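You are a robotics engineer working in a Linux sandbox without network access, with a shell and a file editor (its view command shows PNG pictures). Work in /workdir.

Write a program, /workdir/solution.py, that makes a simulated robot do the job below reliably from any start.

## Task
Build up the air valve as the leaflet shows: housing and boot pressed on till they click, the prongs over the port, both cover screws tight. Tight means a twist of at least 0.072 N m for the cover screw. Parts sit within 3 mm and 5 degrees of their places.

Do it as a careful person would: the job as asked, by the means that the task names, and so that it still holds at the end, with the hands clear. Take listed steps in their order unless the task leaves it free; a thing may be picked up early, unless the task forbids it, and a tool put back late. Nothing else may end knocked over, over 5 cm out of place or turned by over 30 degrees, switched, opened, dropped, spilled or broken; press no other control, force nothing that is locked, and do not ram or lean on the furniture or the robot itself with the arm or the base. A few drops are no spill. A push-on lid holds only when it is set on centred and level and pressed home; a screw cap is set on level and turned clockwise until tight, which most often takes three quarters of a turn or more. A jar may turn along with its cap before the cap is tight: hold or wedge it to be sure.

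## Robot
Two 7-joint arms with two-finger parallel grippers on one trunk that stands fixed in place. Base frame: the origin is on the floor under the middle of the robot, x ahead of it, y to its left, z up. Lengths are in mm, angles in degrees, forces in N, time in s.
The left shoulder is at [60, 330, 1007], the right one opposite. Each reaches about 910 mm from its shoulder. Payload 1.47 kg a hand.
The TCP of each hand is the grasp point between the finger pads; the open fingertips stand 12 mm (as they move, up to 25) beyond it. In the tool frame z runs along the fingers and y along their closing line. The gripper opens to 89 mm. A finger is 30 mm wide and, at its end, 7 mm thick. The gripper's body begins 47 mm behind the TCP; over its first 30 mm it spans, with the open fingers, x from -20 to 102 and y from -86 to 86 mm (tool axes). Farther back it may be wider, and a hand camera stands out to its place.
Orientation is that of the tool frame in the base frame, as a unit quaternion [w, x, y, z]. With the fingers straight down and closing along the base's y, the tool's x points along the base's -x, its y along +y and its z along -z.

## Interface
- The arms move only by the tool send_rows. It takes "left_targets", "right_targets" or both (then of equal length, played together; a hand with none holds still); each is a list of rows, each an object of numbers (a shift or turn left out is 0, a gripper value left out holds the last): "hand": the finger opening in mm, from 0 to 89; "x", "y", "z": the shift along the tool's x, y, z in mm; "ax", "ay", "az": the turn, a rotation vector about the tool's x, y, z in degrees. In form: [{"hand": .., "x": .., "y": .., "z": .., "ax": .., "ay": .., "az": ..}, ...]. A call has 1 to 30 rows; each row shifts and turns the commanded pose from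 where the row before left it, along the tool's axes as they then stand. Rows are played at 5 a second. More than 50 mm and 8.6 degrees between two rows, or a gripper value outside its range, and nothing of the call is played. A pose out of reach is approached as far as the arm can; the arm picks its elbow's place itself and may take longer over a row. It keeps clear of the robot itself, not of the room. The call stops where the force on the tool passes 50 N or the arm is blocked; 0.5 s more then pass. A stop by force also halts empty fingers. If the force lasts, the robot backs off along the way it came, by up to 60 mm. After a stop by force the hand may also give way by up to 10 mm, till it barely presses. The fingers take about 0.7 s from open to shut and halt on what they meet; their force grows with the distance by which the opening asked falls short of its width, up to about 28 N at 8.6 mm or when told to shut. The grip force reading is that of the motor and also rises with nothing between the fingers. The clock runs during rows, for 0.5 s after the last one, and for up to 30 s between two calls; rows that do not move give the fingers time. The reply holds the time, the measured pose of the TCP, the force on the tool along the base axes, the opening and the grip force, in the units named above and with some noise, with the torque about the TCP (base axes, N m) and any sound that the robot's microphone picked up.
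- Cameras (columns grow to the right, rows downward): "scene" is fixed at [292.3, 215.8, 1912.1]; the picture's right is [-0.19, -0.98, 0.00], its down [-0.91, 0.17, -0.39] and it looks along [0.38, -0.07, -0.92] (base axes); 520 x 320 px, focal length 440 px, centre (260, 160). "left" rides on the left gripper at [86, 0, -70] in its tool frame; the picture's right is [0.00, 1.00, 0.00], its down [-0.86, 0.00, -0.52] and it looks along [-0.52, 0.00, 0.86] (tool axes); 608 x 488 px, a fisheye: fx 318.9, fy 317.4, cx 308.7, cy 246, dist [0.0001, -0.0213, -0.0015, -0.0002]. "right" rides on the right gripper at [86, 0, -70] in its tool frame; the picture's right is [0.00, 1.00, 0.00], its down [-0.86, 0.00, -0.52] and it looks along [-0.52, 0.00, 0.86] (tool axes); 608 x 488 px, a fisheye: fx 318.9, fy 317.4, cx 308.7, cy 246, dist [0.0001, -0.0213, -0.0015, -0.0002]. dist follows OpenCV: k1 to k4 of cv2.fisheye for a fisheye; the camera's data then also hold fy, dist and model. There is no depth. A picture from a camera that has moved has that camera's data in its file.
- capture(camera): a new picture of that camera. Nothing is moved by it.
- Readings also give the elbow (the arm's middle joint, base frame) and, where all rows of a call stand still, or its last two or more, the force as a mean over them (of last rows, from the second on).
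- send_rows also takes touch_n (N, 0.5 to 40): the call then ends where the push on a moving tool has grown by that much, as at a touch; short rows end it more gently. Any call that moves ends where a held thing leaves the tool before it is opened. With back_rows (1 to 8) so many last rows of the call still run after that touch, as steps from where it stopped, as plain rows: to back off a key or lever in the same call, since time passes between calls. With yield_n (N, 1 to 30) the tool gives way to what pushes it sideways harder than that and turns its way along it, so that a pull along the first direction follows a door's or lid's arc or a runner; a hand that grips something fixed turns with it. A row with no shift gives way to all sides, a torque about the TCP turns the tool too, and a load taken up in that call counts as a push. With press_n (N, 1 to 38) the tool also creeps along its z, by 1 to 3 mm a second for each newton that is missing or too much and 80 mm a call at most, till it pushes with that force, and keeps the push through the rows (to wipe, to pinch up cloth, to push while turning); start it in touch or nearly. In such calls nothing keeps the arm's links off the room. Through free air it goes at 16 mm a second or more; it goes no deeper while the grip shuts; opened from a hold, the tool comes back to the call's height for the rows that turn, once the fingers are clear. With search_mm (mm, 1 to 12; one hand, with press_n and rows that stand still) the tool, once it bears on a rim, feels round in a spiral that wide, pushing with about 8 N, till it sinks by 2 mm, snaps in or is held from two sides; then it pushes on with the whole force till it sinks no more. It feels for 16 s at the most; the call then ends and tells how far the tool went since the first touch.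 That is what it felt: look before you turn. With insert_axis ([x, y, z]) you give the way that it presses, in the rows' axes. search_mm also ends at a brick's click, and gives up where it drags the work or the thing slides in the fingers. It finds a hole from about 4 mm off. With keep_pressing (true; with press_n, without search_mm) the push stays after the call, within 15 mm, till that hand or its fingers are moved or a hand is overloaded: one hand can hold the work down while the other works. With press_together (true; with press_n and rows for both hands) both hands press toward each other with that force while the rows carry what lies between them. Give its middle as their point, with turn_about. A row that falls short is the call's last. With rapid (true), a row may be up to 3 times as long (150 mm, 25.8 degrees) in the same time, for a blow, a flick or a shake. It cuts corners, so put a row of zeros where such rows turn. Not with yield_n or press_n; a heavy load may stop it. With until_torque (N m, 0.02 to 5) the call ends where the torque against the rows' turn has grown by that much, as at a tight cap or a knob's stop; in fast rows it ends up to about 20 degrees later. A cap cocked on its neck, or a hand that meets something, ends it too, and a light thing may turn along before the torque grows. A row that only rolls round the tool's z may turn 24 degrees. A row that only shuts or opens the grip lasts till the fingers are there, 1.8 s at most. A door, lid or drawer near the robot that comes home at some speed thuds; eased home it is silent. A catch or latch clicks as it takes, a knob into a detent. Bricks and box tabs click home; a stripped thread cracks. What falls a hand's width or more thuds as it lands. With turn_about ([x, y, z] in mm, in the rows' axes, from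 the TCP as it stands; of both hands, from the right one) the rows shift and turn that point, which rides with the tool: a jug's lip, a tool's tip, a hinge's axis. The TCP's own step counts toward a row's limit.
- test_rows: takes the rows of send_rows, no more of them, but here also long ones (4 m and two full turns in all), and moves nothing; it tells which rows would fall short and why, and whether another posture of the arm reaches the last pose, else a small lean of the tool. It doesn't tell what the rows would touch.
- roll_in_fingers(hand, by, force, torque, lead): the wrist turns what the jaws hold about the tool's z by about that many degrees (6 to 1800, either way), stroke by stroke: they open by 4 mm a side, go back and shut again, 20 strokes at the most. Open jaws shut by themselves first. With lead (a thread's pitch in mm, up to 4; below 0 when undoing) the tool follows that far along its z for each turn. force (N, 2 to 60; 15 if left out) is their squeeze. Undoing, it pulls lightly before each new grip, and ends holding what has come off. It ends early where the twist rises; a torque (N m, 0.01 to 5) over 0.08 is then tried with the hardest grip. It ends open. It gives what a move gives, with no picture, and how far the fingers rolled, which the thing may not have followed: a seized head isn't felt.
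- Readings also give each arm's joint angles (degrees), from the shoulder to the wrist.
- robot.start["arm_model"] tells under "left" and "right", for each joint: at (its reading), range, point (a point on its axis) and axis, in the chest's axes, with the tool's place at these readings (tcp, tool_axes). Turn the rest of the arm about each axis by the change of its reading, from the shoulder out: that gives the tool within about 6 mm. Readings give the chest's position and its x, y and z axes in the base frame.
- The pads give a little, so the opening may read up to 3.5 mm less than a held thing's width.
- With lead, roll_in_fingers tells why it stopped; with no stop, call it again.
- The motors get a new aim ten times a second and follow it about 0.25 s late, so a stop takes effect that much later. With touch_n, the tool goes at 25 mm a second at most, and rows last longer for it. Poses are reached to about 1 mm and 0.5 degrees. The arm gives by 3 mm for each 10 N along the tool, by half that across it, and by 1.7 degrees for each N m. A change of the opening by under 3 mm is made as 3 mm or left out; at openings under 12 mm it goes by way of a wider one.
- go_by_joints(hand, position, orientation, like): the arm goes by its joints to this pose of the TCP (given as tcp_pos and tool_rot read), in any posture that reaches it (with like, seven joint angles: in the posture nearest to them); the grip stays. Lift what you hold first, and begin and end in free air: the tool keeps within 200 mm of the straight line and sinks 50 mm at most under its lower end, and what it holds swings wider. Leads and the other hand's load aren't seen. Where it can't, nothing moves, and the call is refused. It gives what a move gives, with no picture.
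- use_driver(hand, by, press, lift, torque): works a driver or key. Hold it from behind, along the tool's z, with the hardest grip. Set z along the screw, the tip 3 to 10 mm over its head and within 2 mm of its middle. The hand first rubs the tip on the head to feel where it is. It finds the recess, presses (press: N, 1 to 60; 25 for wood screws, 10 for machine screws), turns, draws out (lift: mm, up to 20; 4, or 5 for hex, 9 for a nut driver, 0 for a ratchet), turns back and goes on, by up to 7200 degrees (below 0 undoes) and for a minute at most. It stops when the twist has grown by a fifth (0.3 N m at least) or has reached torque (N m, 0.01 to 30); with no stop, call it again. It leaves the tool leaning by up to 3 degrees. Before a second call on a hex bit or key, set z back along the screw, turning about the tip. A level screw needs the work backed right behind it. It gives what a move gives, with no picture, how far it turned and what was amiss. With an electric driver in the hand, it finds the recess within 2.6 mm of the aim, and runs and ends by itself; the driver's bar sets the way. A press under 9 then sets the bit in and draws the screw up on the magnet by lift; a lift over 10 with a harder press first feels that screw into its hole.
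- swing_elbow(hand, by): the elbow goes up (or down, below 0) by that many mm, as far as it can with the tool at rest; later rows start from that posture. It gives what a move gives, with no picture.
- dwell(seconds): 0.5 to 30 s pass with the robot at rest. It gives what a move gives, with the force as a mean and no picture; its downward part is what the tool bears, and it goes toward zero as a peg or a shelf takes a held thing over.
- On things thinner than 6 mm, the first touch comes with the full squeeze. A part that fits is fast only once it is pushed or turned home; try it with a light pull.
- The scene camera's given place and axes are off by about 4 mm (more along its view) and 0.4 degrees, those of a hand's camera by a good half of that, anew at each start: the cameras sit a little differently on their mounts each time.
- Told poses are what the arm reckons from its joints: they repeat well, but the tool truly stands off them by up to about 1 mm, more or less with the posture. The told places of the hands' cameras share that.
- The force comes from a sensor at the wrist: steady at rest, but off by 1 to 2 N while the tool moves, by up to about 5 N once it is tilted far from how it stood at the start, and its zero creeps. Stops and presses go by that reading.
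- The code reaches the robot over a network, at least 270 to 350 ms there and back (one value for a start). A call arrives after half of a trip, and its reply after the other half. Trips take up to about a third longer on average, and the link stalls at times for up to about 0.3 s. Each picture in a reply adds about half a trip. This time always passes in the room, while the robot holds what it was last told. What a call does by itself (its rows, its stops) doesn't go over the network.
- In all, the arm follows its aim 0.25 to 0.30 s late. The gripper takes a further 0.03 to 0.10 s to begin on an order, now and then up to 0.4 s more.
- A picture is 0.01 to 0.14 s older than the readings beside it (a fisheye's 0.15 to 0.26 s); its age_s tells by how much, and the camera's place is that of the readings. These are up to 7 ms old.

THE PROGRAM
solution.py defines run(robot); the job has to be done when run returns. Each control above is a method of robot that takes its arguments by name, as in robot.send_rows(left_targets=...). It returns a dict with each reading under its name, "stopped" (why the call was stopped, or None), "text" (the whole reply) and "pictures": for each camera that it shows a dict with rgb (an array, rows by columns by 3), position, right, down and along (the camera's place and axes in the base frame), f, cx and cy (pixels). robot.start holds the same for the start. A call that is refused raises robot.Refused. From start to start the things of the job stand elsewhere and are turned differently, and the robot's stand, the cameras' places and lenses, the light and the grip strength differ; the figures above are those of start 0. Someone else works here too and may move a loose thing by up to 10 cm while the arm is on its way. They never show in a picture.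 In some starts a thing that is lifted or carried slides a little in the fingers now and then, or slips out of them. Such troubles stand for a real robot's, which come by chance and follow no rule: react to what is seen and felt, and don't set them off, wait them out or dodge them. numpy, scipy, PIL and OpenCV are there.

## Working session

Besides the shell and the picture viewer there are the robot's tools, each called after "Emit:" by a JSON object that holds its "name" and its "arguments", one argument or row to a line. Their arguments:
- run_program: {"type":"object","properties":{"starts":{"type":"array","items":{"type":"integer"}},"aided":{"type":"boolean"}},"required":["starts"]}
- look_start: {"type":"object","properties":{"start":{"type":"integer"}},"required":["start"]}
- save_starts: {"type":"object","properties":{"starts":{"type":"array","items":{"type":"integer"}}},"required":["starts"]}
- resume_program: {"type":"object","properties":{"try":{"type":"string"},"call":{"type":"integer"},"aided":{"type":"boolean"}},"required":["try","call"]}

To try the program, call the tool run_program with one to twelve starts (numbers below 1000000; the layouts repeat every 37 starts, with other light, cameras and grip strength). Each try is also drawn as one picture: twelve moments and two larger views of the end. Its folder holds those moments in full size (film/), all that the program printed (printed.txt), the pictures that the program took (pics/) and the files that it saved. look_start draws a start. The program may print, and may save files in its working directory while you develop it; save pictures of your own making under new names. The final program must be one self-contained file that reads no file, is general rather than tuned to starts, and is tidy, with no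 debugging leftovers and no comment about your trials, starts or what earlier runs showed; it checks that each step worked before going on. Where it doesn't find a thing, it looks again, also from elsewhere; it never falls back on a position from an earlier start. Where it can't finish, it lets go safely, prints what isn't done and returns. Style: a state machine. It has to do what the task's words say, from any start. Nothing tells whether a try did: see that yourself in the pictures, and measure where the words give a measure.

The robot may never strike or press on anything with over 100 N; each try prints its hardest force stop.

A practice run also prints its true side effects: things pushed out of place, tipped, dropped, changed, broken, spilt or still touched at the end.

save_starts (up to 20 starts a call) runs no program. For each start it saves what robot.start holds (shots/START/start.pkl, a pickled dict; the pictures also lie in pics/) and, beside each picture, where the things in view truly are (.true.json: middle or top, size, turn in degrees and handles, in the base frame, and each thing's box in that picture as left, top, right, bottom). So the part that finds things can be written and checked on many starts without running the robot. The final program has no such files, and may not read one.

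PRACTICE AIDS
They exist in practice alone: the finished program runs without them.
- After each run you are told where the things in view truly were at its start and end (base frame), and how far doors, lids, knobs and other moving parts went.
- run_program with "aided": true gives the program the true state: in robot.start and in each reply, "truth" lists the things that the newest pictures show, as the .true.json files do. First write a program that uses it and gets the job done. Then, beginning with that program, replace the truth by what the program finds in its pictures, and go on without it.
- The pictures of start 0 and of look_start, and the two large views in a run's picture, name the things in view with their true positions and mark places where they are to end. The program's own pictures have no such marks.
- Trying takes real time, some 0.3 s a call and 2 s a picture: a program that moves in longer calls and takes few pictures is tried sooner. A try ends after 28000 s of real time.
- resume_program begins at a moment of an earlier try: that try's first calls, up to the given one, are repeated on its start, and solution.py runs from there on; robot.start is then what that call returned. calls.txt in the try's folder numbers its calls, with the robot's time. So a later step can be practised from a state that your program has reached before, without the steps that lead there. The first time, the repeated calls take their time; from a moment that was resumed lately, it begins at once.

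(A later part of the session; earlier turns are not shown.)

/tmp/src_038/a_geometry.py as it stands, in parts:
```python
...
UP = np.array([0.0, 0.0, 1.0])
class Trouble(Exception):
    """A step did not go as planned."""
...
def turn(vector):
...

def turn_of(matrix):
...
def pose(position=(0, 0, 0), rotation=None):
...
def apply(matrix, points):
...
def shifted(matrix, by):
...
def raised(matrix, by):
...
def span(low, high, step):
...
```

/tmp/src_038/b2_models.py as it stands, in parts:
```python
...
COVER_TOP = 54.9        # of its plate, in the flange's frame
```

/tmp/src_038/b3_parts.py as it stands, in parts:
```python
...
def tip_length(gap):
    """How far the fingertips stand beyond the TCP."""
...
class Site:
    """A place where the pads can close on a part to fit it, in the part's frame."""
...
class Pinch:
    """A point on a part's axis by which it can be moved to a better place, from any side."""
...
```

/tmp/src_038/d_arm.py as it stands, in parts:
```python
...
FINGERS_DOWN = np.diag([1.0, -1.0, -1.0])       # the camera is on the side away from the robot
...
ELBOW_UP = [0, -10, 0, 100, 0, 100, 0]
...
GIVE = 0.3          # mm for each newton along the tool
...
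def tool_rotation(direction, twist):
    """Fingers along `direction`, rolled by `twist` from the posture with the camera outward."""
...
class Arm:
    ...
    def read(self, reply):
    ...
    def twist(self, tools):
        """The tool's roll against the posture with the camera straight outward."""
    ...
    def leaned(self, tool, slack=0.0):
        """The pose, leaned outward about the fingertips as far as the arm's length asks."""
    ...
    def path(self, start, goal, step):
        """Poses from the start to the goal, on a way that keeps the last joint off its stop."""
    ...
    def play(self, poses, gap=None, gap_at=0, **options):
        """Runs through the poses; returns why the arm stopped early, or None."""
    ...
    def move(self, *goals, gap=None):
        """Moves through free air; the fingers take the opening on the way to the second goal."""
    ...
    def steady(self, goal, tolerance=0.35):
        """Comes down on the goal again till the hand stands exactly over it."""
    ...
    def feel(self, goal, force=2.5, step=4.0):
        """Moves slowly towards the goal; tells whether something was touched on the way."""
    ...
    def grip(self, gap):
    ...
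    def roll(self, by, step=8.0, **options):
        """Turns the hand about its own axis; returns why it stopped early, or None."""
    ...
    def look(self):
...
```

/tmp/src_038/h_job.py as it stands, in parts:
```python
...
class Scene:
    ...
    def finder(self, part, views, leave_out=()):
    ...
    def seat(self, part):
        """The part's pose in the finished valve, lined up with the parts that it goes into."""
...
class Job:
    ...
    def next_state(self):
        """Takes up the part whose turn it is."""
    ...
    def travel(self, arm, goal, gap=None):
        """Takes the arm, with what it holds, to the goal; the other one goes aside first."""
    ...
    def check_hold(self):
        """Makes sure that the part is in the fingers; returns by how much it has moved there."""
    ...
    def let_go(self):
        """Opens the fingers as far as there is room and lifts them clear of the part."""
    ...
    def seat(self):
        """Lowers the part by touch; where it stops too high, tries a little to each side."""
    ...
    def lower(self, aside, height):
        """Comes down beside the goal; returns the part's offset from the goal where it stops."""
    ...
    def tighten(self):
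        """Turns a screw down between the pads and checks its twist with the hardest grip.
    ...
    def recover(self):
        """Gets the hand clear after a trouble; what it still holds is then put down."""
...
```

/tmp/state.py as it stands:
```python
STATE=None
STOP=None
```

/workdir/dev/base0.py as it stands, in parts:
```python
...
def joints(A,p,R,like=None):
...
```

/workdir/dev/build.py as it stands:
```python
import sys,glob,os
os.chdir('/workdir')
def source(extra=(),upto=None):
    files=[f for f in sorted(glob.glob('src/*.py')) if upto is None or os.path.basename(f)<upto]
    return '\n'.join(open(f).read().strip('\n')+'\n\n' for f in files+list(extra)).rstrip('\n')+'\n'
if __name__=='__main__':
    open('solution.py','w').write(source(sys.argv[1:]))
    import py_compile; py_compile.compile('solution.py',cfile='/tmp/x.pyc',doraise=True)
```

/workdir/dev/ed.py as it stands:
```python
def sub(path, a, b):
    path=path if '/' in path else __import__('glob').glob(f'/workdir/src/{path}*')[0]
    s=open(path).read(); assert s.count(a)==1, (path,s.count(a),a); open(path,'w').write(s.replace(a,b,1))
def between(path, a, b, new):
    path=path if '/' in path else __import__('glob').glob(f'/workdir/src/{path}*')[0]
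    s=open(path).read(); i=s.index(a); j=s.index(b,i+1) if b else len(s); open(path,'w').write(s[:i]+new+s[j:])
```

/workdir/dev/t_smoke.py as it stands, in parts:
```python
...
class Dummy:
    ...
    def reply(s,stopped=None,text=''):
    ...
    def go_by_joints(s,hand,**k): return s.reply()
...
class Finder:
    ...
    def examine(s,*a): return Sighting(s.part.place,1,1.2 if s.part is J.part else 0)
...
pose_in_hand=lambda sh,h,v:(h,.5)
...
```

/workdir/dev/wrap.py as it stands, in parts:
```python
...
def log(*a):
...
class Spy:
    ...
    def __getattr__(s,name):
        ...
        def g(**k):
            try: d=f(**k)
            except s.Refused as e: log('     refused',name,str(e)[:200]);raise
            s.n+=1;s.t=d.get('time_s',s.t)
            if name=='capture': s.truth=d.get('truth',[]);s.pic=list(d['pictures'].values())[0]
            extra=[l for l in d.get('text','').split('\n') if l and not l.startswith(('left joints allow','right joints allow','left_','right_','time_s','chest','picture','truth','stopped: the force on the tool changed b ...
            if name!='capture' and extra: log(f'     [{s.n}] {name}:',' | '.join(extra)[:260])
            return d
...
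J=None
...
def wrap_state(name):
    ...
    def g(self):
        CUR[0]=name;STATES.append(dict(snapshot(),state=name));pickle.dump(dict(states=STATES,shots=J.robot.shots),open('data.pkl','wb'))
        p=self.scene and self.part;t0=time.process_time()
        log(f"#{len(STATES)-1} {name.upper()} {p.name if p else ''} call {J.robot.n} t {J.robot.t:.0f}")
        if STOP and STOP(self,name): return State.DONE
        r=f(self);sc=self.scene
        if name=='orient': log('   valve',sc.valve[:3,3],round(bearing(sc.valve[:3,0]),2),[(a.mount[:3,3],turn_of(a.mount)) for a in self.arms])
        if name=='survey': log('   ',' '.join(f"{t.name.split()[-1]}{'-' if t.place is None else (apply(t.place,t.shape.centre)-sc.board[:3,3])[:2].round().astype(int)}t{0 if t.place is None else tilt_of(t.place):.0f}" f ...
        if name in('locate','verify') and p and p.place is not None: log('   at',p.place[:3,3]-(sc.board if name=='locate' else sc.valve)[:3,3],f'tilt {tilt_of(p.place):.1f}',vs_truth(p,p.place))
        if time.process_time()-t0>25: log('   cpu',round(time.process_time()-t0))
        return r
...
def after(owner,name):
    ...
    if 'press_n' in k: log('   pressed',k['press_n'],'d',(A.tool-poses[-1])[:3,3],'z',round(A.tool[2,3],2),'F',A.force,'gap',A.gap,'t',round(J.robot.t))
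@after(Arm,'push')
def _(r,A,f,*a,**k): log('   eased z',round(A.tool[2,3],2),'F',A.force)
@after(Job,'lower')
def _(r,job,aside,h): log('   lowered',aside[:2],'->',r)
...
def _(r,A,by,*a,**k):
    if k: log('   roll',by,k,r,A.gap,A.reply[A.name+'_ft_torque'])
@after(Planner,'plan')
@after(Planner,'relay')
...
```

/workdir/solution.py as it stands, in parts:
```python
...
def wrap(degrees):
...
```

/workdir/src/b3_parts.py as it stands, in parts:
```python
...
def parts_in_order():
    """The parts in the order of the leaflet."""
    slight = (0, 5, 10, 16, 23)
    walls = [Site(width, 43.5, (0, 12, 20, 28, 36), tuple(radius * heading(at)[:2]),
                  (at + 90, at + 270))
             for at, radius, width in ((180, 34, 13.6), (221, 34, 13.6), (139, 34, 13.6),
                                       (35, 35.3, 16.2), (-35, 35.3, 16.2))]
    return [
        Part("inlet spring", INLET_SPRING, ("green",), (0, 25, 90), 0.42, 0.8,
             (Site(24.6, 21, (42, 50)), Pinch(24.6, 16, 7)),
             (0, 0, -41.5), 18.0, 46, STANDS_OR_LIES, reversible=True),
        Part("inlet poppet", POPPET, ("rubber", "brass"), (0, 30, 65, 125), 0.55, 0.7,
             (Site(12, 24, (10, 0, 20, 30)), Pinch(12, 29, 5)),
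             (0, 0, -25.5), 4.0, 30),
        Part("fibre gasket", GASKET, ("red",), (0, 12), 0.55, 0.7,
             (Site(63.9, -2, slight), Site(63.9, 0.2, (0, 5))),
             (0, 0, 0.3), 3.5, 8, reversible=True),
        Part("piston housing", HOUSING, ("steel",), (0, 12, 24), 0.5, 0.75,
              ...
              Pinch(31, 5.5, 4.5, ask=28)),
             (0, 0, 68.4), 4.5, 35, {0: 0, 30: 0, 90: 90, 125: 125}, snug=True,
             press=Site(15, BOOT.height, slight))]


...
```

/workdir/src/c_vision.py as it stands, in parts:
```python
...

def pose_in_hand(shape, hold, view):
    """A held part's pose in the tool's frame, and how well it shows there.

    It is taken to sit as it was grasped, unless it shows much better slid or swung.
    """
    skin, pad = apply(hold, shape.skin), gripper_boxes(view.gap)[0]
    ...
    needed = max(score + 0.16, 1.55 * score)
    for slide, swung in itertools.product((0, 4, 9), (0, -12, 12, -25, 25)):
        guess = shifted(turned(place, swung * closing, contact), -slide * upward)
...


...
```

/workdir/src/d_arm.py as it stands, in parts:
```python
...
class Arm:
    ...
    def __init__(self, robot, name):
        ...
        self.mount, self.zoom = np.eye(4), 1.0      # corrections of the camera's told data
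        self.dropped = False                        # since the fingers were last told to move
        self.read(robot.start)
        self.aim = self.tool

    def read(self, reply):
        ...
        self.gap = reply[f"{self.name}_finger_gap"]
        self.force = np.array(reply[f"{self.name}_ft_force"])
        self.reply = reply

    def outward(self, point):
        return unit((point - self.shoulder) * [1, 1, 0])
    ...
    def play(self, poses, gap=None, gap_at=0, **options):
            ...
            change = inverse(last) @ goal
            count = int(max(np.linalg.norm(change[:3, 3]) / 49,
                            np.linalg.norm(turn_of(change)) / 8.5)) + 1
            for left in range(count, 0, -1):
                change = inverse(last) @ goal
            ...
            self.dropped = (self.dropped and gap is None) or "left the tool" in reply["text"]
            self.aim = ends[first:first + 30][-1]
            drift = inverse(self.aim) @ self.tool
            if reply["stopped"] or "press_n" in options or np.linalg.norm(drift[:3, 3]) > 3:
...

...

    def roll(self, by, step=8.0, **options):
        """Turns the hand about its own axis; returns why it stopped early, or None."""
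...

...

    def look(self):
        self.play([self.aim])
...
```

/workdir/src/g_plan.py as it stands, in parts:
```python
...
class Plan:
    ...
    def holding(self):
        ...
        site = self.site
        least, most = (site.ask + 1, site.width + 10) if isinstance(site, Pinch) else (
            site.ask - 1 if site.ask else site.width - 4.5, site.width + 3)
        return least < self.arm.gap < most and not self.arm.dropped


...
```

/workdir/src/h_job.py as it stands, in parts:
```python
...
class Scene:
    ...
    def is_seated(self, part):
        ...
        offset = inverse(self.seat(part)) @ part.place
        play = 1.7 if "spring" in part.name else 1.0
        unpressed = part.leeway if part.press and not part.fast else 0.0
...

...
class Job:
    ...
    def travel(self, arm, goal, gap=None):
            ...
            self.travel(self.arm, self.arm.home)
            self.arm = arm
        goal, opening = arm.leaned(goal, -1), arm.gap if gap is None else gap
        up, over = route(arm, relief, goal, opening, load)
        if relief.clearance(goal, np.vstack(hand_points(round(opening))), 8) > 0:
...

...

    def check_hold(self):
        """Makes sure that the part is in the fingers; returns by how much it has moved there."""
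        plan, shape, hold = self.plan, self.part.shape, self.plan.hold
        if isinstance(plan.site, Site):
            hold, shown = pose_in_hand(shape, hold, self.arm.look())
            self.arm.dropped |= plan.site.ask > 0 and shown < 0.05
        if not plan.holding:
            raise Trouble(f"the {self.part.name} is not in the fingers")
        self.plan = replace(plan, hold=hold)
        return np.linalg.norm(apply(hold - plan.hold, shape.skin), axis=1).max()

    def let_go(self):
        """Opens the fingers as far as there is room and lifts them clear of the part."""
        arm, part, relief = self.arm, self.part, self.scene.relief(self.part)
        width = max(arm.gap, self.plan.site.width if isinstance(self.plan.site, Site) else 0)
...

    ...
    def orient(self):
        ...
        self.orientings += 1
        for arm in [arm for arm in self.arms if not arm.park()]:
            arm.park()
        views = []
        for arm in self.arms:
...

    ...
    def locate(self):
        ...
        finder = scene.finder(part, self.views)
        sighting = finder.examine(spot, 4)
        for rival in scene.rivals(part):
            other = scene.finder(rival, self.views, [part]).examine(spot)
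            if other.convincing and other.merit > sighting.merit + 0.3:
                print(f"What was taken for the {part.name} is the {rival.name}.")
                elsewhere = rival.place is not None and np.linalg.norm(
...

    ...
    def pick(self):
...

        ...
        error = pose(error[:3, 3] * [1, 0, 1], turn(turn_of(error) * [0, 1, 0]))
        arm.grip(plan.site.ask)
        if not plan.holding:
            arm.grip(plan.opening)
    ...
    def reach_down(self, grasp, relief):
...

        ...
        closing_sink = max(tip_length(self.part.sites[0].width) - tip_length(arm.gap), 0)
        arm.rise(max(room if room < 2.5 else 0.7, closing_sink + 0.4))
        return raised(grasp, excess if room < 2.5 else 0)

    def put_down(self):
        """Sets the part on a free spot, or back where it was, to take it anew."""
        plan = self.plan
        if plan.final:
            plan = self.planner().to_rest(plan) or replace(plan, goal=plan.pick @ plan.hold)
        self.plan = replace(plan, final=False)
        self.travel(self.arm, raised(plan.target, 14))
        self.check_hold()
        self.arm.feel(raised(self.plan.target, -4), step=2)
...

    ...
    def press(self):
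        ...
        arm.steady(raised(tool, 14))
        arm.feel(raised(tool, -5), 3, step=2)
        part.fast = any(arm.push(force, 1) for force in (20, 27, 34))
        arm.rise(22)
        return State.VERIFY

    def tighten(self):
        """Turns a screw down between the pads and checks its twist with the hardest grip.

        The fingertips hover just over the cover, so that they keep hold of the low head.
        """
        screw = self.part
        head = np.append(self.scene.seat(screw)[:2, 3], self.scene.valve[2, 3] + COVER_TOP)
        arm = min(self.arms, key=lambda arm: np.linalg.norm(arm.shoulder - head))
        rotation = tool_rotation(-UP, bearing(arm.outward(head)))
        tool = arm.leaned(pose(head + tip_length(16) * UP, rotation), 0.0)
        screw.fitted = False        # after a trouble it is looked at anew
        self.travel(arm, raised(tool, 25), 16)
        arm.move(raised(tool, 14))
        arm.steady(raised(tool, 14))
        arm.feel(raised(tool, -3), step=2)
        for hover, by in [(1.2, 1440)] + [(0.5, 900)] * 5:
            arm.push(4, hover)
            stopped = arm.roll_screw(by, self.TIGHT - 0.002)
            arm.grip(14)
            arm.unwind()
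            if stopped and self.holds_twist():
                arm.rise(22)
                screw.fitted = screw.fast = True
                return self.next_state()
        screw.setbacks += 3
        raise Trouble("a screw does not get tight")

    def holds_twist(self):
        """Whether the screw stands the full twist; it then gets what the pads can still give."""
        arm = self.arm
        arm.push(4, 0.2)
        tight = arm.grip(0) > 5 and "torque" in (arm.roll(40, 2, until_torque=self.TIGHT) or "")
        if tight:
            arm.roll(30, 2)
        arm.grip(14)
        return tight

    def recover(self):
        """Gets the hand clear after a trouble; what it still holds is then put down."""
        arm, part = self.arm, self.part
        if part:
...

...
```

```bash
cd /workdir; cut -c1-200 runs/039_start30/log.txt
```

```text
l parked [  7. -34. -25. 125. -13.  86. -13.] elbow [ -58.  366. 1278.] tcp [ 350.  480. 1080.] 4 
l go 620 30 1030 0 [28. 36. -0. 57. -0. 88.  0.] elbow [ 248.  228. 1214.] tcp [ 619.   30. 1029.] 11 
l go 450 380 1030 0 [ 13. -18. -18. 124.  -6.  73.   5.] elbow [  24.  355. 1301.] tcp [ 450.  380. 1029.] 14 
l go 400 380 1030 90 [ -4. -26.  -4. 132.  -2.  74.  92.] elbow [ -23.  328. 1293.] tcp [ 401.  380. 1030.] 18 
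l go 620 30 1030 -60 [ 22.  36.  10.  57.  -6.  88. -57.] elbow [ 255.  240. 1213.] tcp [ 621.   31. 1029.] 23 
l go 400 100 1030 0 [ 23. -13.  10. 120.   2.  73.  -2.] elbow [  41.  328. 1304.] tcp [ 400.  100. 1029.] 26 
l go 720 330 1030 0 [ 2. 47. -5. 38.  4. 95. -1.] elbow [ 310.  326. 1169.] tcp [ 720.  330. 1030.] 29 
l go 380 330 1100 0 [  7. -30.  -5. 123.  -2.  87.   3.] elbow [ -42.  347. 1286.] tcp [ 380.  330. 1099.] 32 
l go 680 400 1030 0 [  0.  33. -10.  62.   5.  86.  -3.] elbow [ 262.  339. 1226.] tcp [ 680.  400. 1029.] 35 
l go 400 450 1030 0 [ -3. -24. -14. 129.  -6.  74.   6.] elbow [ -13.  339. 1295.] tcp [ 400.  450. 1030.] 38 
l go 650 100 1030 0 [18. 35.  5. 58. -3. 87.  1.] elbow [ 259.  259. 1216.] tcp [ 650.  100. 1032.] 42 
l swing 150 [18. 35.  5. 57. -3. 87.  1.] elbow [ 260.  259. 1216.] tcp [ 651.  101. 1031.] 43 ['left hand out of reach, approached as far as the arm can: row 1']
l swing -100 [-10.  71. 110.  53. -87. 117.  26.] elbow [ 336.  327. 1118.] tcp [ 651.  101. 1031.] 46 
l swing 200 [  8.  37.  24.  57. -14.  88.   6.] elbow [ 269.  280. 1213.] tcp [ 650.  101. 1031.] 48 ['left hand out of reach, approached as far as the arm can: row 1']
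l go 550 330 1100 0 [-15.   3.  15.  92.  -0.  85.   1.] elbow [ 127.  333. 1297.] tcp [ 550.  328. 1098.] 51 
l flip [-45.   4.  47.  92.  -3.  85.   2.] elbow [ 126.  341. 1297.] tcp [ 550.  329. 1099.] 56 
l go 600 200 1050 0 [-26.  22.  50.  83. -16.  83.  11.] elbow [ 204.  355. 1267.] tcp [ 600.  201. 1051.] 59 
l go 620 30 1030 0 [  4.  43.  48.  55. -30.  93.  13.] elbow [ 283.  275. 1196.] tcp [ 619.   30. 1030.] 61 
l go 600 450 1050 0 [-46.  19.  41.  84. -12.  82.   8.] elbow [ 177.  401. 1271.] tcp [ 600.  449. 1049.] 65 
l unflip [-15.  15.   3.  84.  -1.  81.   0.] elbow [ 184.  360. 1276.] tcp [ 600.  450. 1050.] 67 
l go 550 330 1100 0 [-8.  3.  9. 92. -1. 85.  0.] elbow [ 125.  331. 1297.] tcp [ 550.  330. 1099.] 69 
l flip [ 41.   3. -42.  92.   2.  85.  -2.] elbow [ 126.  320. 1297.] tcp [ 550.  330. 1100.] 73 
l go 620 30 1030 0 [ 43.  39. -27.  55.  17.  90.  -7.] elbow [ 238.  198. 1206.] tcp [ 622.   30. 1031.] 75 
l home [ 29. -42. -38. 125. -24.  90.  -1.] elbow [ -69.  439. 1252.] tcp [ 350.  480. 1079.] 79 
True
l parked [  7. -33. -25. 126. -13.  86. -13.] elbow [ -58.  367. 1278.] tcp [ 351.  480. 1079.] 81 
l roll [ 18. -37. -32. 125. -18.  88. -56.] elbow [ -65.  400. 1268.] tcp [ 350.  480. 1080.] 82 
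l roll [  7. -34. -25. 126. -13.  86. -13.] elbow [ -58.  366. 1278.] tcp [ 350.  480. 1080.] 83 
r parked [  7. -34. -25. 126. -13.  86. -13.] elbow [ -59. -368. 1277.] tcp [ 350. -480. 1080.] 7 
r go 620 30 1030 0 [28. 36. -1. 56.  0. 88. -0.] elbow [ 249. -228. 1213.] tcp [ 620.  -31. 1027.] 87 
r go 450 380 1030 0 [ 14. -18. -19. 124.  -5.  73.   5.] elbow [  24. -356. 1301.] tcp [ 450. -380. 1028.] 90 
r go 400 380 1030 90 [ 28. -31. -29. 131. -15.  77. -76.] elbow [ -26. -405. 1282.] tcp [ 400. -380. 1029.] 93 
r go 620 30 1030 -60 [ 35.  37. -12.  56.   8.  88.  57.] elbow [ 244. -216. 1211.] tcp [ 621.  -31. 1029.] 97 
r go 400 100 1030 0 [ 40. -13.  -5. 121.  -1.  72.   1.] elbow [  50. -344. 1304.] tcp [ 400. -100. 1028.] 100 
r go 720 330 1030 0 [  8.  48. -22.  38.  16.  96.  -5.] elbow [ 310. -314. 1168.] tcp [ 719. -331. 1029.] 104 
r go 380 330 1100 0 [ 26. -33. -18. 123. -10.  88.  11.] elbow [ -37. -394. 1281.] tcp [ 380. -329. 1099.] 107 
r go 680 400 1030 0 [ 10.  34. -28.  63.  15.  86.  -8.] elbow [ 264. -318. 1224.] tcp [ 679. -401. 1031.] 110 
r go 400 450 1030 0 [ 17. -27. -30. 128. -14.  76.  13.] elbow [ -20. -383. 1289.] tcp [ 400. -450. 1029.] 113 
r go 650 100 1030 0 [ 31.  36. -17.  57.  10.  88.  -4.] elbow [ 252. -234. 1213.] tcp [ 651. -101. 1030.] 116 
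r swing 150 [ 31.  36. -17.  57.  10.  88.  -4.] elbow [ 252. -234. 1214.] tcp [ 651. -101. 1029.] 117 ['right hand out of reach, approached as far as the arm can: row 1']
r swing -100 [  52.   72. -110.   52.   87.  117.  -26.] elbow [ 267. -147. 1117.] tcp [ 652. -101. 1029.] 120 
r swing 200 [ 38.  38. -31.  57.  19.  89.  -8.] elbow [ 247. -217. 1209.] tcp [ 651. -101. 1029.] 122 ['right hand out of reach, approached as far as the arm can: row 1']
r go 550 330 1100 0 [ 39.   4. -41.  92.   2.  85.  -2.] elbow [ 127. -320. 1297.] tcp [ 550. -328. 1100.] 125 
r flip [-42.   4.  43.  92.  -2.  85.   2.] elbow [ 126. -340. 1297.] tcp [ 550. -330. 1100.] 129 
r go 600 200 1050 0 [-24.  21.  47.  83. -16.  83.  10.] elbow [ 204. -351. 1267.] tcp [ 600. -200. 1049.] 131 
r go 620 30 1030 0 [  4.  43.  46.  56. -29.  92.  13.] elbow [ 281. -274. 1198.] tcp [ 619.  -29. 1029.] 133 
r go 600 450 1050 0 [-44.  19.  39.  84. -12.  82.   8.] elbow [ 178. -398. 1272.] tcp [ 601. -449. 1050.] 137 
r unflip [-15.  15.   3.  84.  -1.  81.   0.] elbow [ 184. -360. 1276.] tcp [ 601. -450. 1050.] 140 
r go 550 330 1100 0 [-8.  3.  8. 92. -0. 86.  0.] elbow [ 126. -332. 1297.] tcp [ 550. -330. 1100.] 142 
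r flip [ 41.   4. -43.  92.   2.  85.  -2.] elbow [ 126. -320. 1297.] tcp [ 550. -330. 1100.] 145 
r go 620 30 1030 0 [ 44.  38. -28.  57.  16.  89.  -8.] elbow [ 234. -198. 1209.] tcp [ 620.  -31. 1030.] 148 
r home [ 30. -42. -39. 124. -25.  91.  -1.] elbow [ -67. -443. 1252.] tcp [ 349. -481. 1081.] 152 
True
r parked [  7. -33. -25. 126. -14.  86. -13.] elbow [ -58. -366. 1278.] tcp [ 350. -480. 1080.] 153 
r roll [ -5. -31. -16. 126.  -9.  84.  30.] elbow [ -50. -335. 1284.] tcp [ 350. -480. 1079.] 154 
r roll [  6. -33. -24. 126. -13.  85. -14.] elbow [ -58. -363. 1279.] tcp [ 350. -480. 1080.] 156 
```

```bash
cd /workdir; sed -n '/^class Sighting/,/^def find_board/p' src/f_search.py | head -230; grep -n 'def gripper_boxes' -A16 src/*.py | cut -d- -f3-
```

```text
class Sighting:
    place: np.ndarray
    fill: float                 # how much of the part's colour is in its silhouette; 1 is usual
    sharpness: float = 0.0      # how well its edges show; 1 is usual
    unsupported: float = 0.0    # how far it would hang in the air or sink into the bench

    @property
    def convincing(self):
        return (self.fill + max(self.sharpness - 1, 0) > 0.3 and self.sharpness > 0.6
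                and self.merit > 1.8)

    @property
    def merit(self):
        return (min(self.fill, 1.5) + 2 * min(self.sharpness, 1.5)
                - 0.2 * np.clip(self.unsupported - 1, 0, 5))


class Finder:
    """Looks for a part in some views, leaving out what is known to be something else."""

    def __init__(self, part, views, relief, clouds):
        self.part, self.shape, self.views, self.relief = part, part.shape, views, relief
        self.cell = max(0.7, self.shape.radius / 24)
        self.half = int((1.6 * self.shape.radius + 12) / self.cell)
        self.skin = self.shape.skin[::1 + len(self.shape.skin) // 5000]
        self.masks = [view.bench.copy() for view in views]
        for view, mask in zip(views, self.masks):
            for cloud in clouds:
                cover_up(view, mask, cloud)
        colours = set(part.colours) | (GREYS if GREYS & set(part.colours) else set())
        self.evidence = [mask * (sum(view.colours[name] for name in colours)
                                 / np.float32(0.5 * part.solidity) - 1)
                         for view, mask in zip(views, self.masks)]

    def spots(self, xs, ys, count):
        """The places where most of the part's colours are gathered."""
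        z = BOARD_TOP + min(self.shape.height / 2, 28) - 6
        size, share = 0.6 * min(self.shape.radius, 45), 1.0
        steps = np.arange(-24, 25) * (xs[1] - xs[0])
        distance = np.hypot(steps, steps[:, None])
        if self.shape.height < 0.3 * self.shape.radius:     # a flat ring
            distance = 3 * (distance - self.shape.profile[:, 0].mean())
        kernel = np.exp(-0.5 * (distance / size) ** 2)
        for name in self.part.colours:
            images = [view.colours[name] * mask for view, mask in zip(self.views, self.masks)]
            gathered = cv2.filter2D(mosaic(self.views, images, xs, ys, z), -1, kernel)
            share *= np.maximum(gathered / kernel.sum(), 0) ** (1 / len(self.part.colours))
        share *= self.relief.height(lattice(xs, ys, [0]), 4).reshape(share.shape) < BOARD_TOP + 22
        peaks = np.argwhere((share == ndimage.maximum_filter(share, 3)) & (share > 0.03))
        spots = []
        for i, j in sorted(peaks, key=lambda cell: -share[tuple(cell)]):
            spot = np.array([xs[i], ys[j], z])
            if all(np.linalg.norm((spot - other)[:2]) > max(10, size)
                   for other in spots + self.part.ruled_out):
                spots.append(spot)
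        return spots[:count]

    def best_views(self, point, count=4):
        """The indices of the views that show this place best."""
        near = point + np.vstack([np.eye(3), -np.eye(3)]) * min(self.shape.radius, 30)
        worth = []
        for view in self.views:
            sight = view.camera[:3, 3] - point
            worth.append(view.unhidden(near + 8 * UP, [(self.relief, np.eye(4))]).mean() ** 2
                         * sight[2] ** 2 / (sight @ sight) ** 2)
        return [i for i in np.argsort(worth)[::-1][:count] if worth[i] > 0.08 * max(worth)]

    def patches(self, spot, slide):
        """For each good view: the eye's offset, the evidence round the spot, and its weight."""
        steps = np.arange(-self.half - slide, self.half + slide + 1) * self.cell
        for i in self.best_views(spot):
            evidence, weight = on_plane(self.views[i], self.evidence[i], spot[0] + steps,
                                        spot[1] + steps, spot[2])
            yield self.views[i].camera[:3, 3] - spot, evidence * weight, weight.mean()

    def silhouette(self, place, spot, eye):
        points = apply(place, self.skin) - spot
        shadow = eye[:2] + (points[:, :2] - eye[:2]) * eye[2] / (eye[2] - points[:, 2:])
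        cells = np.clip(shadow / self.cell + self.half + 0.5, 0, 2 * self.half).astype(int)
        image = np.zeros((2 * self.half + 1,) * 2, np.float32)
        image[cells[:, 0], cells[:, 1]] = 1
        size = 2 * int(0.65 * self.shape.step / self.cell + 1) + 1
        return cv2.morphologyEx(image, cv2.MORPH_CLOSE, np.ones((size, size), np.uint8))

    def match(self, spot, poses, reach):
        """Shifts each pose by up to `reach`, to where its silhouette holds most of the colour."""
        slide = int(reach / self.cell)
        size = (fft.next_fast_len(2 * (self.half + slide) + 1, real=True),) * 2
        spectra = np.zeros((len(poses), size[0], size[0] // 2 + 1), np.complex64)
        usual = 1e-9
        for eye, evidence, weight in self.patches(spot, slide):
            silhouettes = np.array([self.silhouette(place, spot, eye) for place in poses])
            spectra += fft.rfft2(evidence, size) * fft.rfft2(silhouettes, size).conj()
            usual += silhouettes.sum() / len(poses) * weight
        scores = fft.irfft2(spectra, size)[:, :2 * slide + 1, :2 * slide + 1]
        found = []
        for score, place in zip(scores, poses):
            i, j = np.unravel_index(score.argmax(), score.shape)
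            shift = self.cell * np.array([i - slide, j - slide, 0])
            found.append(Sighting(shifted(place, shift), score[i, j] / usual))
        return sorted(found, key=lambda sighting: -sighting.fill)

    def fill(self, place):
        """The colour inside the silhouette, less the same colour just outside of it."""
        spot, total, usual = apply(place, self.shape.centre), 0.0, 1e-9
        for eye, evidence, weight in self.patches(spot, 0):
            inside = self.silhouette(place, spot, eye)
            near, far = (cv2.dilate(inside, disc(int(r / self.cell + 1))) for r in (1.5, 5))
            total += np.sum(evidence * inside - np.maximum(evidence, 0) * (far - near))
            usual += inside.sum() * weight
        return total / usual

    def refine(self, place, doubt=(4, 4, 1, 12, 12, 12)):
        """Fits the edges from this guess."""
        views = [self.views[i] for i in self.best_views(apply(place, self.shape.centre))]
        if not views:
            return Sighting(place, 0.0)
        place, support = fit(self.shape, place, views, doubt, [(self.relief, np.eye(4))])
        sharpness = borne_out(support) / self.part.sharpness
        above, below = (self.relief.clearance(place, self.skin, margin) for margin in (2, -2))
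        return Sighting(place, self.fill(place), sharpness, max(above, -below))

    def settle(self, sighting):
        """The part at rest on a level surface, if the pictures agree with that."""
        place, centre = sighting.place, apply(sighting.place, self.shape.centre)
        rest = min((*self.part.rests.values(), 0, 180), key=lambda tilt: abs(tilt - tilt_of(place)))
        if abs(rest - tilt_of(place)) > 20:
            return sighting
        place = turned(place, unit(np.cross(UP, place[:3, 2])) * (rest - tilt_of(place)), centre)
        lowest = apply(place, self.shape.skin)[:, 2].min()
        floor = min(self.floors(centre), key=lambda z: abs(z - lowest))
        settled = self.refine(raised(place, floor - lowest), (2, 2, 0.02, 0.05, 0.05, 6))
        return settled if settled.merit > sighting.merit - 0.25 else sighting

    def floors(self, spot):
        around = spot + lattice(*[span(-1, 1, 0.1) * self.shape.radius] * 2, [0])
        ground = self.relief.height(around)
        return [z for z in (TABLE_TOP, BOARD_TOP, RAIL_TOP)
                if (abs(ground - z) < 1.5).any()] or [BOARD_TOP]

    def examine(self, spot, tries=3):
        """The best explanation of a spot as this part."""
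        def ranked(at, tilts, yaws, reach):
            return self.match(at, [shifted(stance, [at[0], at[1], z]) for z in self.floors(at)
                                   for stance in stances(self.shape, tilts, yaws)], reach)

        yaws, reach = [0], 5 + 0.6 * self.shape.radius
        if not self.shape.round:
            first = ranked(spot, [0], range(0, 360, 8), reach)[0]
            if first.fill < -0.2:
                return first
            spot = np.append(apply(first.place, self.shape.centre)[:2], spot[2])
            yaws, reach = bearing(first.place[:3, 0]) + np.array([-6, 0, 6]), 12
        sightings, guesses = ranked(spot, self.part.tilts, yaws, reach), []
        if sightings[0].fill < 0.1:
            return sightings[0]
        for tilt in self.part.tilts:
            guesses.append(next(s for s in sightings if abs(tilt_of(s.place) - tilt) < 1))
        for sighting in sightings:
            if len(guesses) < len(self.part.tilts) + tries and all(
                    angle(sighting.place[:3, 2], guess.place[:3, 2]) > 11 for guess in guesses):
                guesses.append(sighting)
        refined = [self.refine(guess.place) for guess in guesses
                   if guess is guesses[0] or guess.fill > sightings[0].fill - 0.4]
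        return self.settle(max(refined, key=lambda sighting: sighting.merit))

    def search(self, xs, ys, wanted=1):
        """Sightings of the part in an area, the best first; the last one stands for none."""
        sightings = []
        for spot in self.spots(xs, ys, 5 + wanted):
            sightings.append(self.examine(spot, 1))
            if sum(s.fill > 0.6 and s.sharpness > 1.15 for s in sightings) >= wanted:
                break
        return [*sorted((s for s in sightings if s.merit > 0.8), key=lambda s: -s.merit),
                Sighting(None, 0.0)]
src/c_vision.py:5:def gripper_boxes(gap):
    """The gripper as boxes (x0, x1, y0, y1, z0, z1) of the tool frame."""
    tip, y = tip_length(gap), gap / 2
    finger = [(-16, 16, y, y + 6.5, tip - 41, tip), (-9, 9, y, y + 12, tip - 41, tip - 9),
              (-16, 16, y - 2, y + 20, tip - 52, tip - 40), (-16, 16, 0, y + 32, -75, tip - 52),
              (-9, 9, 0, y + 51, -75, tip - 64)]
    other = [(x0, x1, -y1, -y0, z0, z1) for x0, x1, y0, y1, z0, z1 in finger]
    return np.array(finger + other + [(-22, 25, -51, 51, -82, -46)], float)


def box_points(box, step, edges_only=False):
    points = lattice(*(span(low, high, step) for low, high in box.reshape(3, 2)))
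    return points[((points == box[::2]) | (points == box[1::2])).sum(1) > edges_only]


class Gripper:
    """The gripper as a thing that can hide others."""
```

```bash
cd /workdir; sed -n '/^def span/,/^def lattice/p' src/a_geometry.py; cat > /tmp/e1.py <<'E'
import sys;sys.path.insert(0,'dev')
from ed import *
# ---- arm
sub('d_','''        self.dropped = False                        # since the fingers were last told to move
''','''        self.dropped = False                        # since the fingers were last told to move
        self.clicked = False                        # whether a click has been heard
''')
sub('d_','''        self.force = np.array(reply[f"{self.name}_ft_force"])
        self.reply = reply
''','''        self.force = np.array(reply[f"{self.name}_ft_force"])
        self.joints = np.array(reply[f"{self.name}_joint angles"])
        self.reply = reply
''')
sub('d_','''            count = int(max(np.linalg.norm(change[:3, 3]) / 49,
                            np.linalg.norm(turn_of(change)) / 8.5)) + 1
''','''            most_turn = 23.9 if np.allclose(change[:, 2:], np.eye(4)[:, 2:], atol=1e-9) else 8.5
            count = int(max(np.linalg.norm(change[:3, 3]) / 49,
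                            np.linalg.norm(turn_of(change)) / most_turn)) + 1
''')
sub('d_','''            self.aim = ends[first:first + 30][-1]
''','''            self.clicked |= any(sound in reply["text"] for sound in ("snap", "click"))
            self.aim = ends[first:first + 30][-1]
''')
between('d_','    def roll(self','    def look(','''    def roll(self, by, step=23.0, **options):
        """Turns the hand about its own axis; returns why it stopped early, or None."""
        return self.play([self.aim @ pose(rotation=turn(share * UP))
                          for share in span(0, by, step)[1:]], **options)

    def roll_range(self):
        """How far the hand can still turn about its own axis, backward and forward."""
        return np.array(self.reply[f"{self.name} joints allow a turn about the tool's z of"])

    def rise(self, by, step=20.0):
        """Goes straight up, whatever becomes of its load; it leans where the arm is too short."""
        top, stopped = self.aim[2, 3] + by, None
        for _ in range(2):
            stopped = self.play([self.leaned(raised(self.aim, height), -2.0)
                                 for height in span(0, top - self.aim[2, 3], step)[1:]])
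            if not (stopped and self.dropped):
                break
        if stopped:
            raise Trouble(f"the {self.name} hand was stopped: {stopped}")

    def level_off(self, height, tolerance=0.2):
        """Brings the TCP to this height, more exactly than a single move does."""
        for _ in range(8):
            if abs(height - self.tool[2, 3]) < tolerance:
                return
            self.play([raised(self.aim, height - self.tool[2, 3])])

    def push(self, force, **options):
        """Pushes straight down, then eases off; returns the height that the TCP has reached."""
        self.play([self.aim] * 8, press_n=force, insert_axis=(-self.aim[2, :3]).tolist(), **options)
        height = self.tool[2, 3]
        self.play([raised(self.aim, GIVE * force)])
        self.aim = self.tool
        return height

    def park(self, place):
        """Goes to a free place by the joints, with the elbow up and all joints off their stops."""
        x, y, z, w = Rotation.from_matrix(place[:3, :3]).as_quat()
        try:
            self.read(self.robot.go_by_joints(hand=self.name, position=place[:3, 3].tolist(),
                                              orientation=[w, x, y, z], like=ELBOW_UP))
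        except self.robot.Refused:
            return False
        self.aim = self.tool
        return True

    def untangle(self):
        """Takes up a plain posture again where the joints of the upper arm have crept round."""
        if abs(self.joints[[0, 2]]).max() > 100:
            self.rise(max(1080 - self.aim[2, 3], 0), step=40)
            self.park(pose([540, 330 * self.side, 1100], FINGERS_DOWN))

''')
# ---- job
sub('h_','''        for arm in [arm for arm in self.arms if not arm.park()]:
            arm.park()
''','''        for arm in [arm for arm in self.arms if not arm.park(arm.home)]:
            arm.park(arm.home)
''')
sub('h_','''            self.arm = arm
        goal, opening''','''            self.arm = arm
        arm.untangle()
        goal, opening''')
between('h_','    def check_hold(','    def let_go(','''    def check_hold(self):
        """Makes sure that the part is in the fingers; returns by how much it has moved there."""
        plan, part, hold, shown = self.plan, self.part, self.plan.hold, 1.0
        if isinstance(plan.site, Site):
            hold, shown = pose_in_hand(part.shape, hold, self.arm.look(), not part.coiled)
            self.arm.dropped |= plan.site.ask > 0 and shown < 0.05
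        if not plan.holding:
            raise Trouble(f"the {part.name} is not in the fingers")
        self.plan = replace(plan, hold=hold)
        if shown < 0.45 * part.sharpness:
            return np.inf
        return np.linalg.norm(apply(hold - plan.hold, part.shape.skin), axis=1).max()

''')
sub('h_','play = 1.7 if "spring" in part.name else 1.0','play = 1.7 if part.coiled else 1.0')
sub('h_','''        sighting = finder.examine(spot, 4)
''','''        sighting = finder.examine(spot, 4)
        centre = apply(sighting.place, part.shape.centre)
        if np.linalg.norm((centre - spot)[:2]) > 8:
            sighting = max(sighting, finder.examine(centre, 4), key=lambda found: found.merit)
''')
sub('h_','''        arm.grip(plan.site.ask)
''','''        arm.grip(plan.site.ask or (plan.site.width - 14 if plan.site.width > 30 else 0))
''')
sub('h_','''        arm.rise(max(room if room < 2.5 else 0.7, closing_sink + 0.4))
''','''        if self.part.shape.height > 3:
            arm.rise(max(room if room < 2.5 else 0.7, closing_sink + 0.4))
        elif closing_sink > 1:      # a flat part is only caught with the tips on the bench
            arm.rise(closing_sink - 0.7)
''')
sub('h_','''        plan = self.plan
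        for _ in range(4):
            for _ in range(1 if part.snug else 6):
                offset = self.lower(groping.best, height)
                if offset[2] < part.leeway:
''','''        plan, arm.clicked = self.plan, False
        for _ in range(4):
            for _ in range(1 if part.snug else 6):
                offset = self.lower(groping.best, height)
                if offset[2] < part.leeway:
                    part.fast = arm.clicked and part.press is not None
''')
sub('h_','''        arm.feel(raised(tool, -5), 3, step=2)
        part.fast = any(arm.push(force, 1) for force in (20, 27, 34))
        arm.rise(22)
''','''        arm.clicked = False
        arm.feel(raised(tool, -5), 3, step=2)
        for force in (20, 27, 34):
            arm.push(force)
            part.fast = arm.clicked
            if part.fast:
                break
        arm.rise(28)
''')
between('h_','    def tighten(','    def recover(','''    def tighten(self):
        """Turns a screw down between the pads, stroke by stroke, till it stands the full twist.

        The fingertips hover just over the cover: on it they would rub, and any higher they
        would lose the low head.
        """
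        screw = self.part
        head = np.append(self.scene.seat(screw)[:2, 3], self.scene.valve[2, 3] + COVER_TOP)
        arm = min(self.arms, key=lambda arm: np.linalg.norm(arm.shoulder - head))
        tool = arm.leaned(pose(head + tip_length(15) * UP, tool_rotation(-UP, 90)))
        screw.fitted = False        # after a trouble it is looked at anew
        self.travel(arm, raised(tool, 25), 15)
        arm.move(raised(tool, 14))
        arm.steady(raised(tool, 14))
        arm.feel(raised(tool, -3), step=2)
        cover = arm.push(4)
        for hover in [1.4] * 6 + [0.55] * 10:
            arm.level_off(cover + hover + 0.3, 0.6)
            arm.roll(arm.roll_range()[0] + 25)
            arm.level_off(cover + hover)
            if screw.fast := self.stroke(cover):
                break
        arm.rise(22)
        arm.roll(arm.roll_range().mean())
        if not screw.fast:
            screw.setbacks += 3
            raise Trouble("a screw does not get tight")
        screw.fitted = True
        return self.next_state()

    def stroke(self, cover):
        """Turns the screw on; tells whether it stood the full twist with the pads off the cover.

        If it did, it gets what the pads can still give before they slip.
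        """
        arm = self.arm
        stood = arm.grip(0) > 5 and "torque" in (arm.roll(20, 2, until_torque=self.TIGHT) or "")
        tight = stood and arm.tool[2, 3] > cover + 0.25
        if tight:
            arm.roll(30, 2)
        elif not stood:
            arm.roll(arm.roll_range()[1] - 25, until_torque=0.2)
        arm.grip(14)
        return tight

''')
sub('h_','''            if screw.fast := self.stroke(cover):
                break
''','''            screw.fast = self.stroke(cover)
            if screw.fast:
                break
''')
# ---- vision
sub('c_','def pose_in_hand(shape, hold, view):','def pose_in_hand(shape, hold, view, may_shift):')
sub('c_','''    It is taken to sit as it was grasped, unless it shows much better slid or swung.
''','''    It is taken to sit as it was grasped, unless it may shift and shows much better slid or swung.
''')
sub('c_','for slide, swung in itertools.product((0, 4, 9), (0, -12, 12, -25, 25)):','for slide, swung in itertools.product((0, 4, 9), (0, -12, 12, -25, 25)) if may_shift else ():')
# ---- parts
sub('b3','''    @property
    def cloud(self):''','''    @property
    def coiled(self):
        """Springs have play in their seats, and their coils look much alike when shifted."""
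        return "spring" in self.name

    @property
    def cloud(self):''')
sub('b3','''             (Site(24.6, 21, (42, 50)), Pinch(24.6, 16, 7)),
             (0, 0, -41.5), 18.0, 46,''','''             (Site(24.6, 21, (42, 50)), Pinch(24.6, 16, 7), Pinch(24.6, 26, 3)),
             (0, 0, -41.5), 14.5, 46,''')
sub('b3','''             (Site(63.9, -2, slight), Site(63.9, 0.2, (0, 5))),
             (0, 0, 0.3), 3.5, 8,''','''             (Site(63.9, -3.6, slight), Site(63.9, -2, (0, 5, 10)), Site(63.9, 0.2, (0,))),
             (0, 0, 0.3), 5.2, 9,''')
sub('b3','{0: 0, 30: 0, 90: 90, 125: 125}','{0: 0, 30: 0, 45: 0, 125: 125}')
sub('g_','''        least, most = (site.ask + 1, site.width + 10) if isinstance(site, Pinch) else (
            site.ask - 1 if site.ask else site.width - 4.5, site.width + 3)
        return least < self.arm.gap < most and not self.arm.dropped
''','''        least, most = (1, site.width + 10) if isinstance(site, Pinch) else (
            site.width - 4.5, site.width + 3)
        return (site.ask - 1 if site.ask else least) < self.arm.gap < most and not self.arm.dropped
''')
E
python3 /tmp/e1.py && grep -n 'push(\|\.park(\|unwind\|roll_screw' src/*.py dev/wrap.py dev/t_smoke.py
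```

```text
def span(low, high, step):
    return np.linspace(low, high, max(2, int(np.ceil(abs(high - low) / step)) + 1))


def lattice(*axes):
src/d_arm.py:207:    def push(self, force, **options):
src/d_arm.py:230:            self.park(pose([540, 330 * self.side, 1100], FINGERS_DOWN))
src/h_job.py:296:        for arm in [arm for arm in self.arms if not arm.park(arm.home)]:
src/h_job.py:297:            arm.park(arm.home)
src/h_job.py:517:            arm.push(8, search_mm=3)
src/h_job.py:558:            arm.push(force)
src/h_job.py:580:        cover = arm.push(4)
```

```bash
cd /workdir; python3 - <<'E'
import sys;sys.path.insert(0,'dev')
from ed import *
W='/workdir/dev/wrap.py'
sub(W,'''@after(Arm,'push')
def _(r,A,f,*a,**k): log('   eased z',round(A.tool[2,3],2),'F',A.force)
''','''@after(Arm,'park')
def _(r,A,*a):
    if CUR[0]!='orient': log('   parked',r,A.joints)
COVERZ=[0]
@after(Arm,'push')
def _(r,A,f,*a,**k): COVERZ[0]=np.array([*A.tool[:2,3],r])
def rel(A): return np.array2string(A.tool[:3,3]-COVERZ[0],precision=2)
@after(Arm,'grip')
def _(r,A,gap):
    if CUR[0]=='tighten' and gap==0: log('   grip',r,rel(A),'F',A.force,'t',round(J.robot.t))
''')
sub(W,'''    if k: log('   roll',by,k,r,A.gap,A.reply[A.name+'_ft_torque'])
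''','''    if k or by==30: log('    roll',round(by),r and r[11:17]+r[30:50],A.gap,rel(A),'F',A.force,'T',A.reply[A.name+'_ft_torque'])
''')
sub(W,'''and 'changed by as much as was asked' not in l]''','''and 'changed by as much as was asked' not in l and 'torque grew' not in l and not l.startswith('stops so far')]''')
sub(W,'''call {J.robot.n} t {J.robot.t:.0f}")''','''call {J.robot.n} t {J.robot.t:.0f} j {J.arm.joints[:3].astype(int)}")''')
E
cat > /tmp/exp_t.py <<'E'
_stroke=Job.stroke;DONE=[0]
def stroke(self,cover):
    r=_stroke(self,cover);A=self.arm
    if r and not DONE[0]:
        DONE[0]=1
        for h in (0.3,0.8,1.2,1.6,2.0,2.4,2.8,3.2):
            A.level_off(cover+h+0.3,0.6);A.roll(A.roll_range()[0]+100);A.level_off(cover+h);log('  EXP hover',h)
            A.grip(0);A.roll(20,2,until_torque=0.08);A.roll(20,2,until_torque=0.03);A.grip(14)
    return r
Job.stroke=stroke
E
python3 dev/mk.py runs/038_start64 76 --stop "name=='locate'" && cat /tmp/exp_t.py >> solution.py
```

```text
resume at call 615 tighten
```

Emit:
{"name": "resume_program", "arguments": {
  "try": "038_start64",
  "call": 615,
  "aided": true
}}

```text
start 64: the program ran to its end; ended at 1696 s after 213 calls; force stops 0; side effects: none; picture: runs/040_start64/film.png
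truly, at the start (base frame, mm): inlet spring middle [608.0, 163.0, 767.0], turned 114.0 degrees; inlet poppet middle [603.0, 82.0, 770.0], turned 1.0 degrees; fibre gasket middle [640.0, 295.0, 761.0], turned -90.0 degrees; piston spring middle [757.0, 252.0, 770.0], turned 14.0 degrees; valve piston middle [836.0, 278.0, 763.0], turned -74.0 degrees; rubber buffer middle [757.0, -272.0, 759.0], turned -90.0 degrees; thrust ring middle [757.0, -338.0, 762.0], turned -90.0 degrees; top cover middle [743.0, -170.0, 767.0], turned -90.0 degrees; plunger middle [695.0, -272.0, 771.0], turned -90.0 degrees; piston housing middle [737.0, 145.0, 780.0], turned -90.0 degrees; dust boot middle [623.0, -410.0, 750.0], turned 0.0 degrees; cross screwdriver middle [620.0, -245.0, 767.0], turned -90.0 degrees; mounted air valve middle [693.0, -20.0, 802.0], turned -90.0 degrees
truly, at the end (base frame, mm): valve piston middle [695.0, -21.0, 888.0], turned -98.0 degrees; top cover middle [687.0, -22.0, 912.0], turned -83.0 degrees; plunger middle [698.0, -273.0, 771.0], turned -89.0 degrees; piston housing middle [692.0, -21.0, 872.0], turned -85.0 degrees; cover screw middle [663.0, 84.0, 755.0], turned 69.0 degrees; cover screw middle [701.0, -67.0, 905.0], turned 99.0 degrees; dust boot middle [623.0, -410.0, 750.0], turned 0.0 degrees; mounted air valve middle [689.0, -21.0, 802.0], turned -87.0 degrees; valve board middle [690.0, -21.0, 752.0], turned -88.0 degrees; cross screwdriver middle [623.0, -249.0, 767.0], turned -88.0 degrees; valve leaflet middle [966.0, -76.0, 873.0], turned -91.0 degrees
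```

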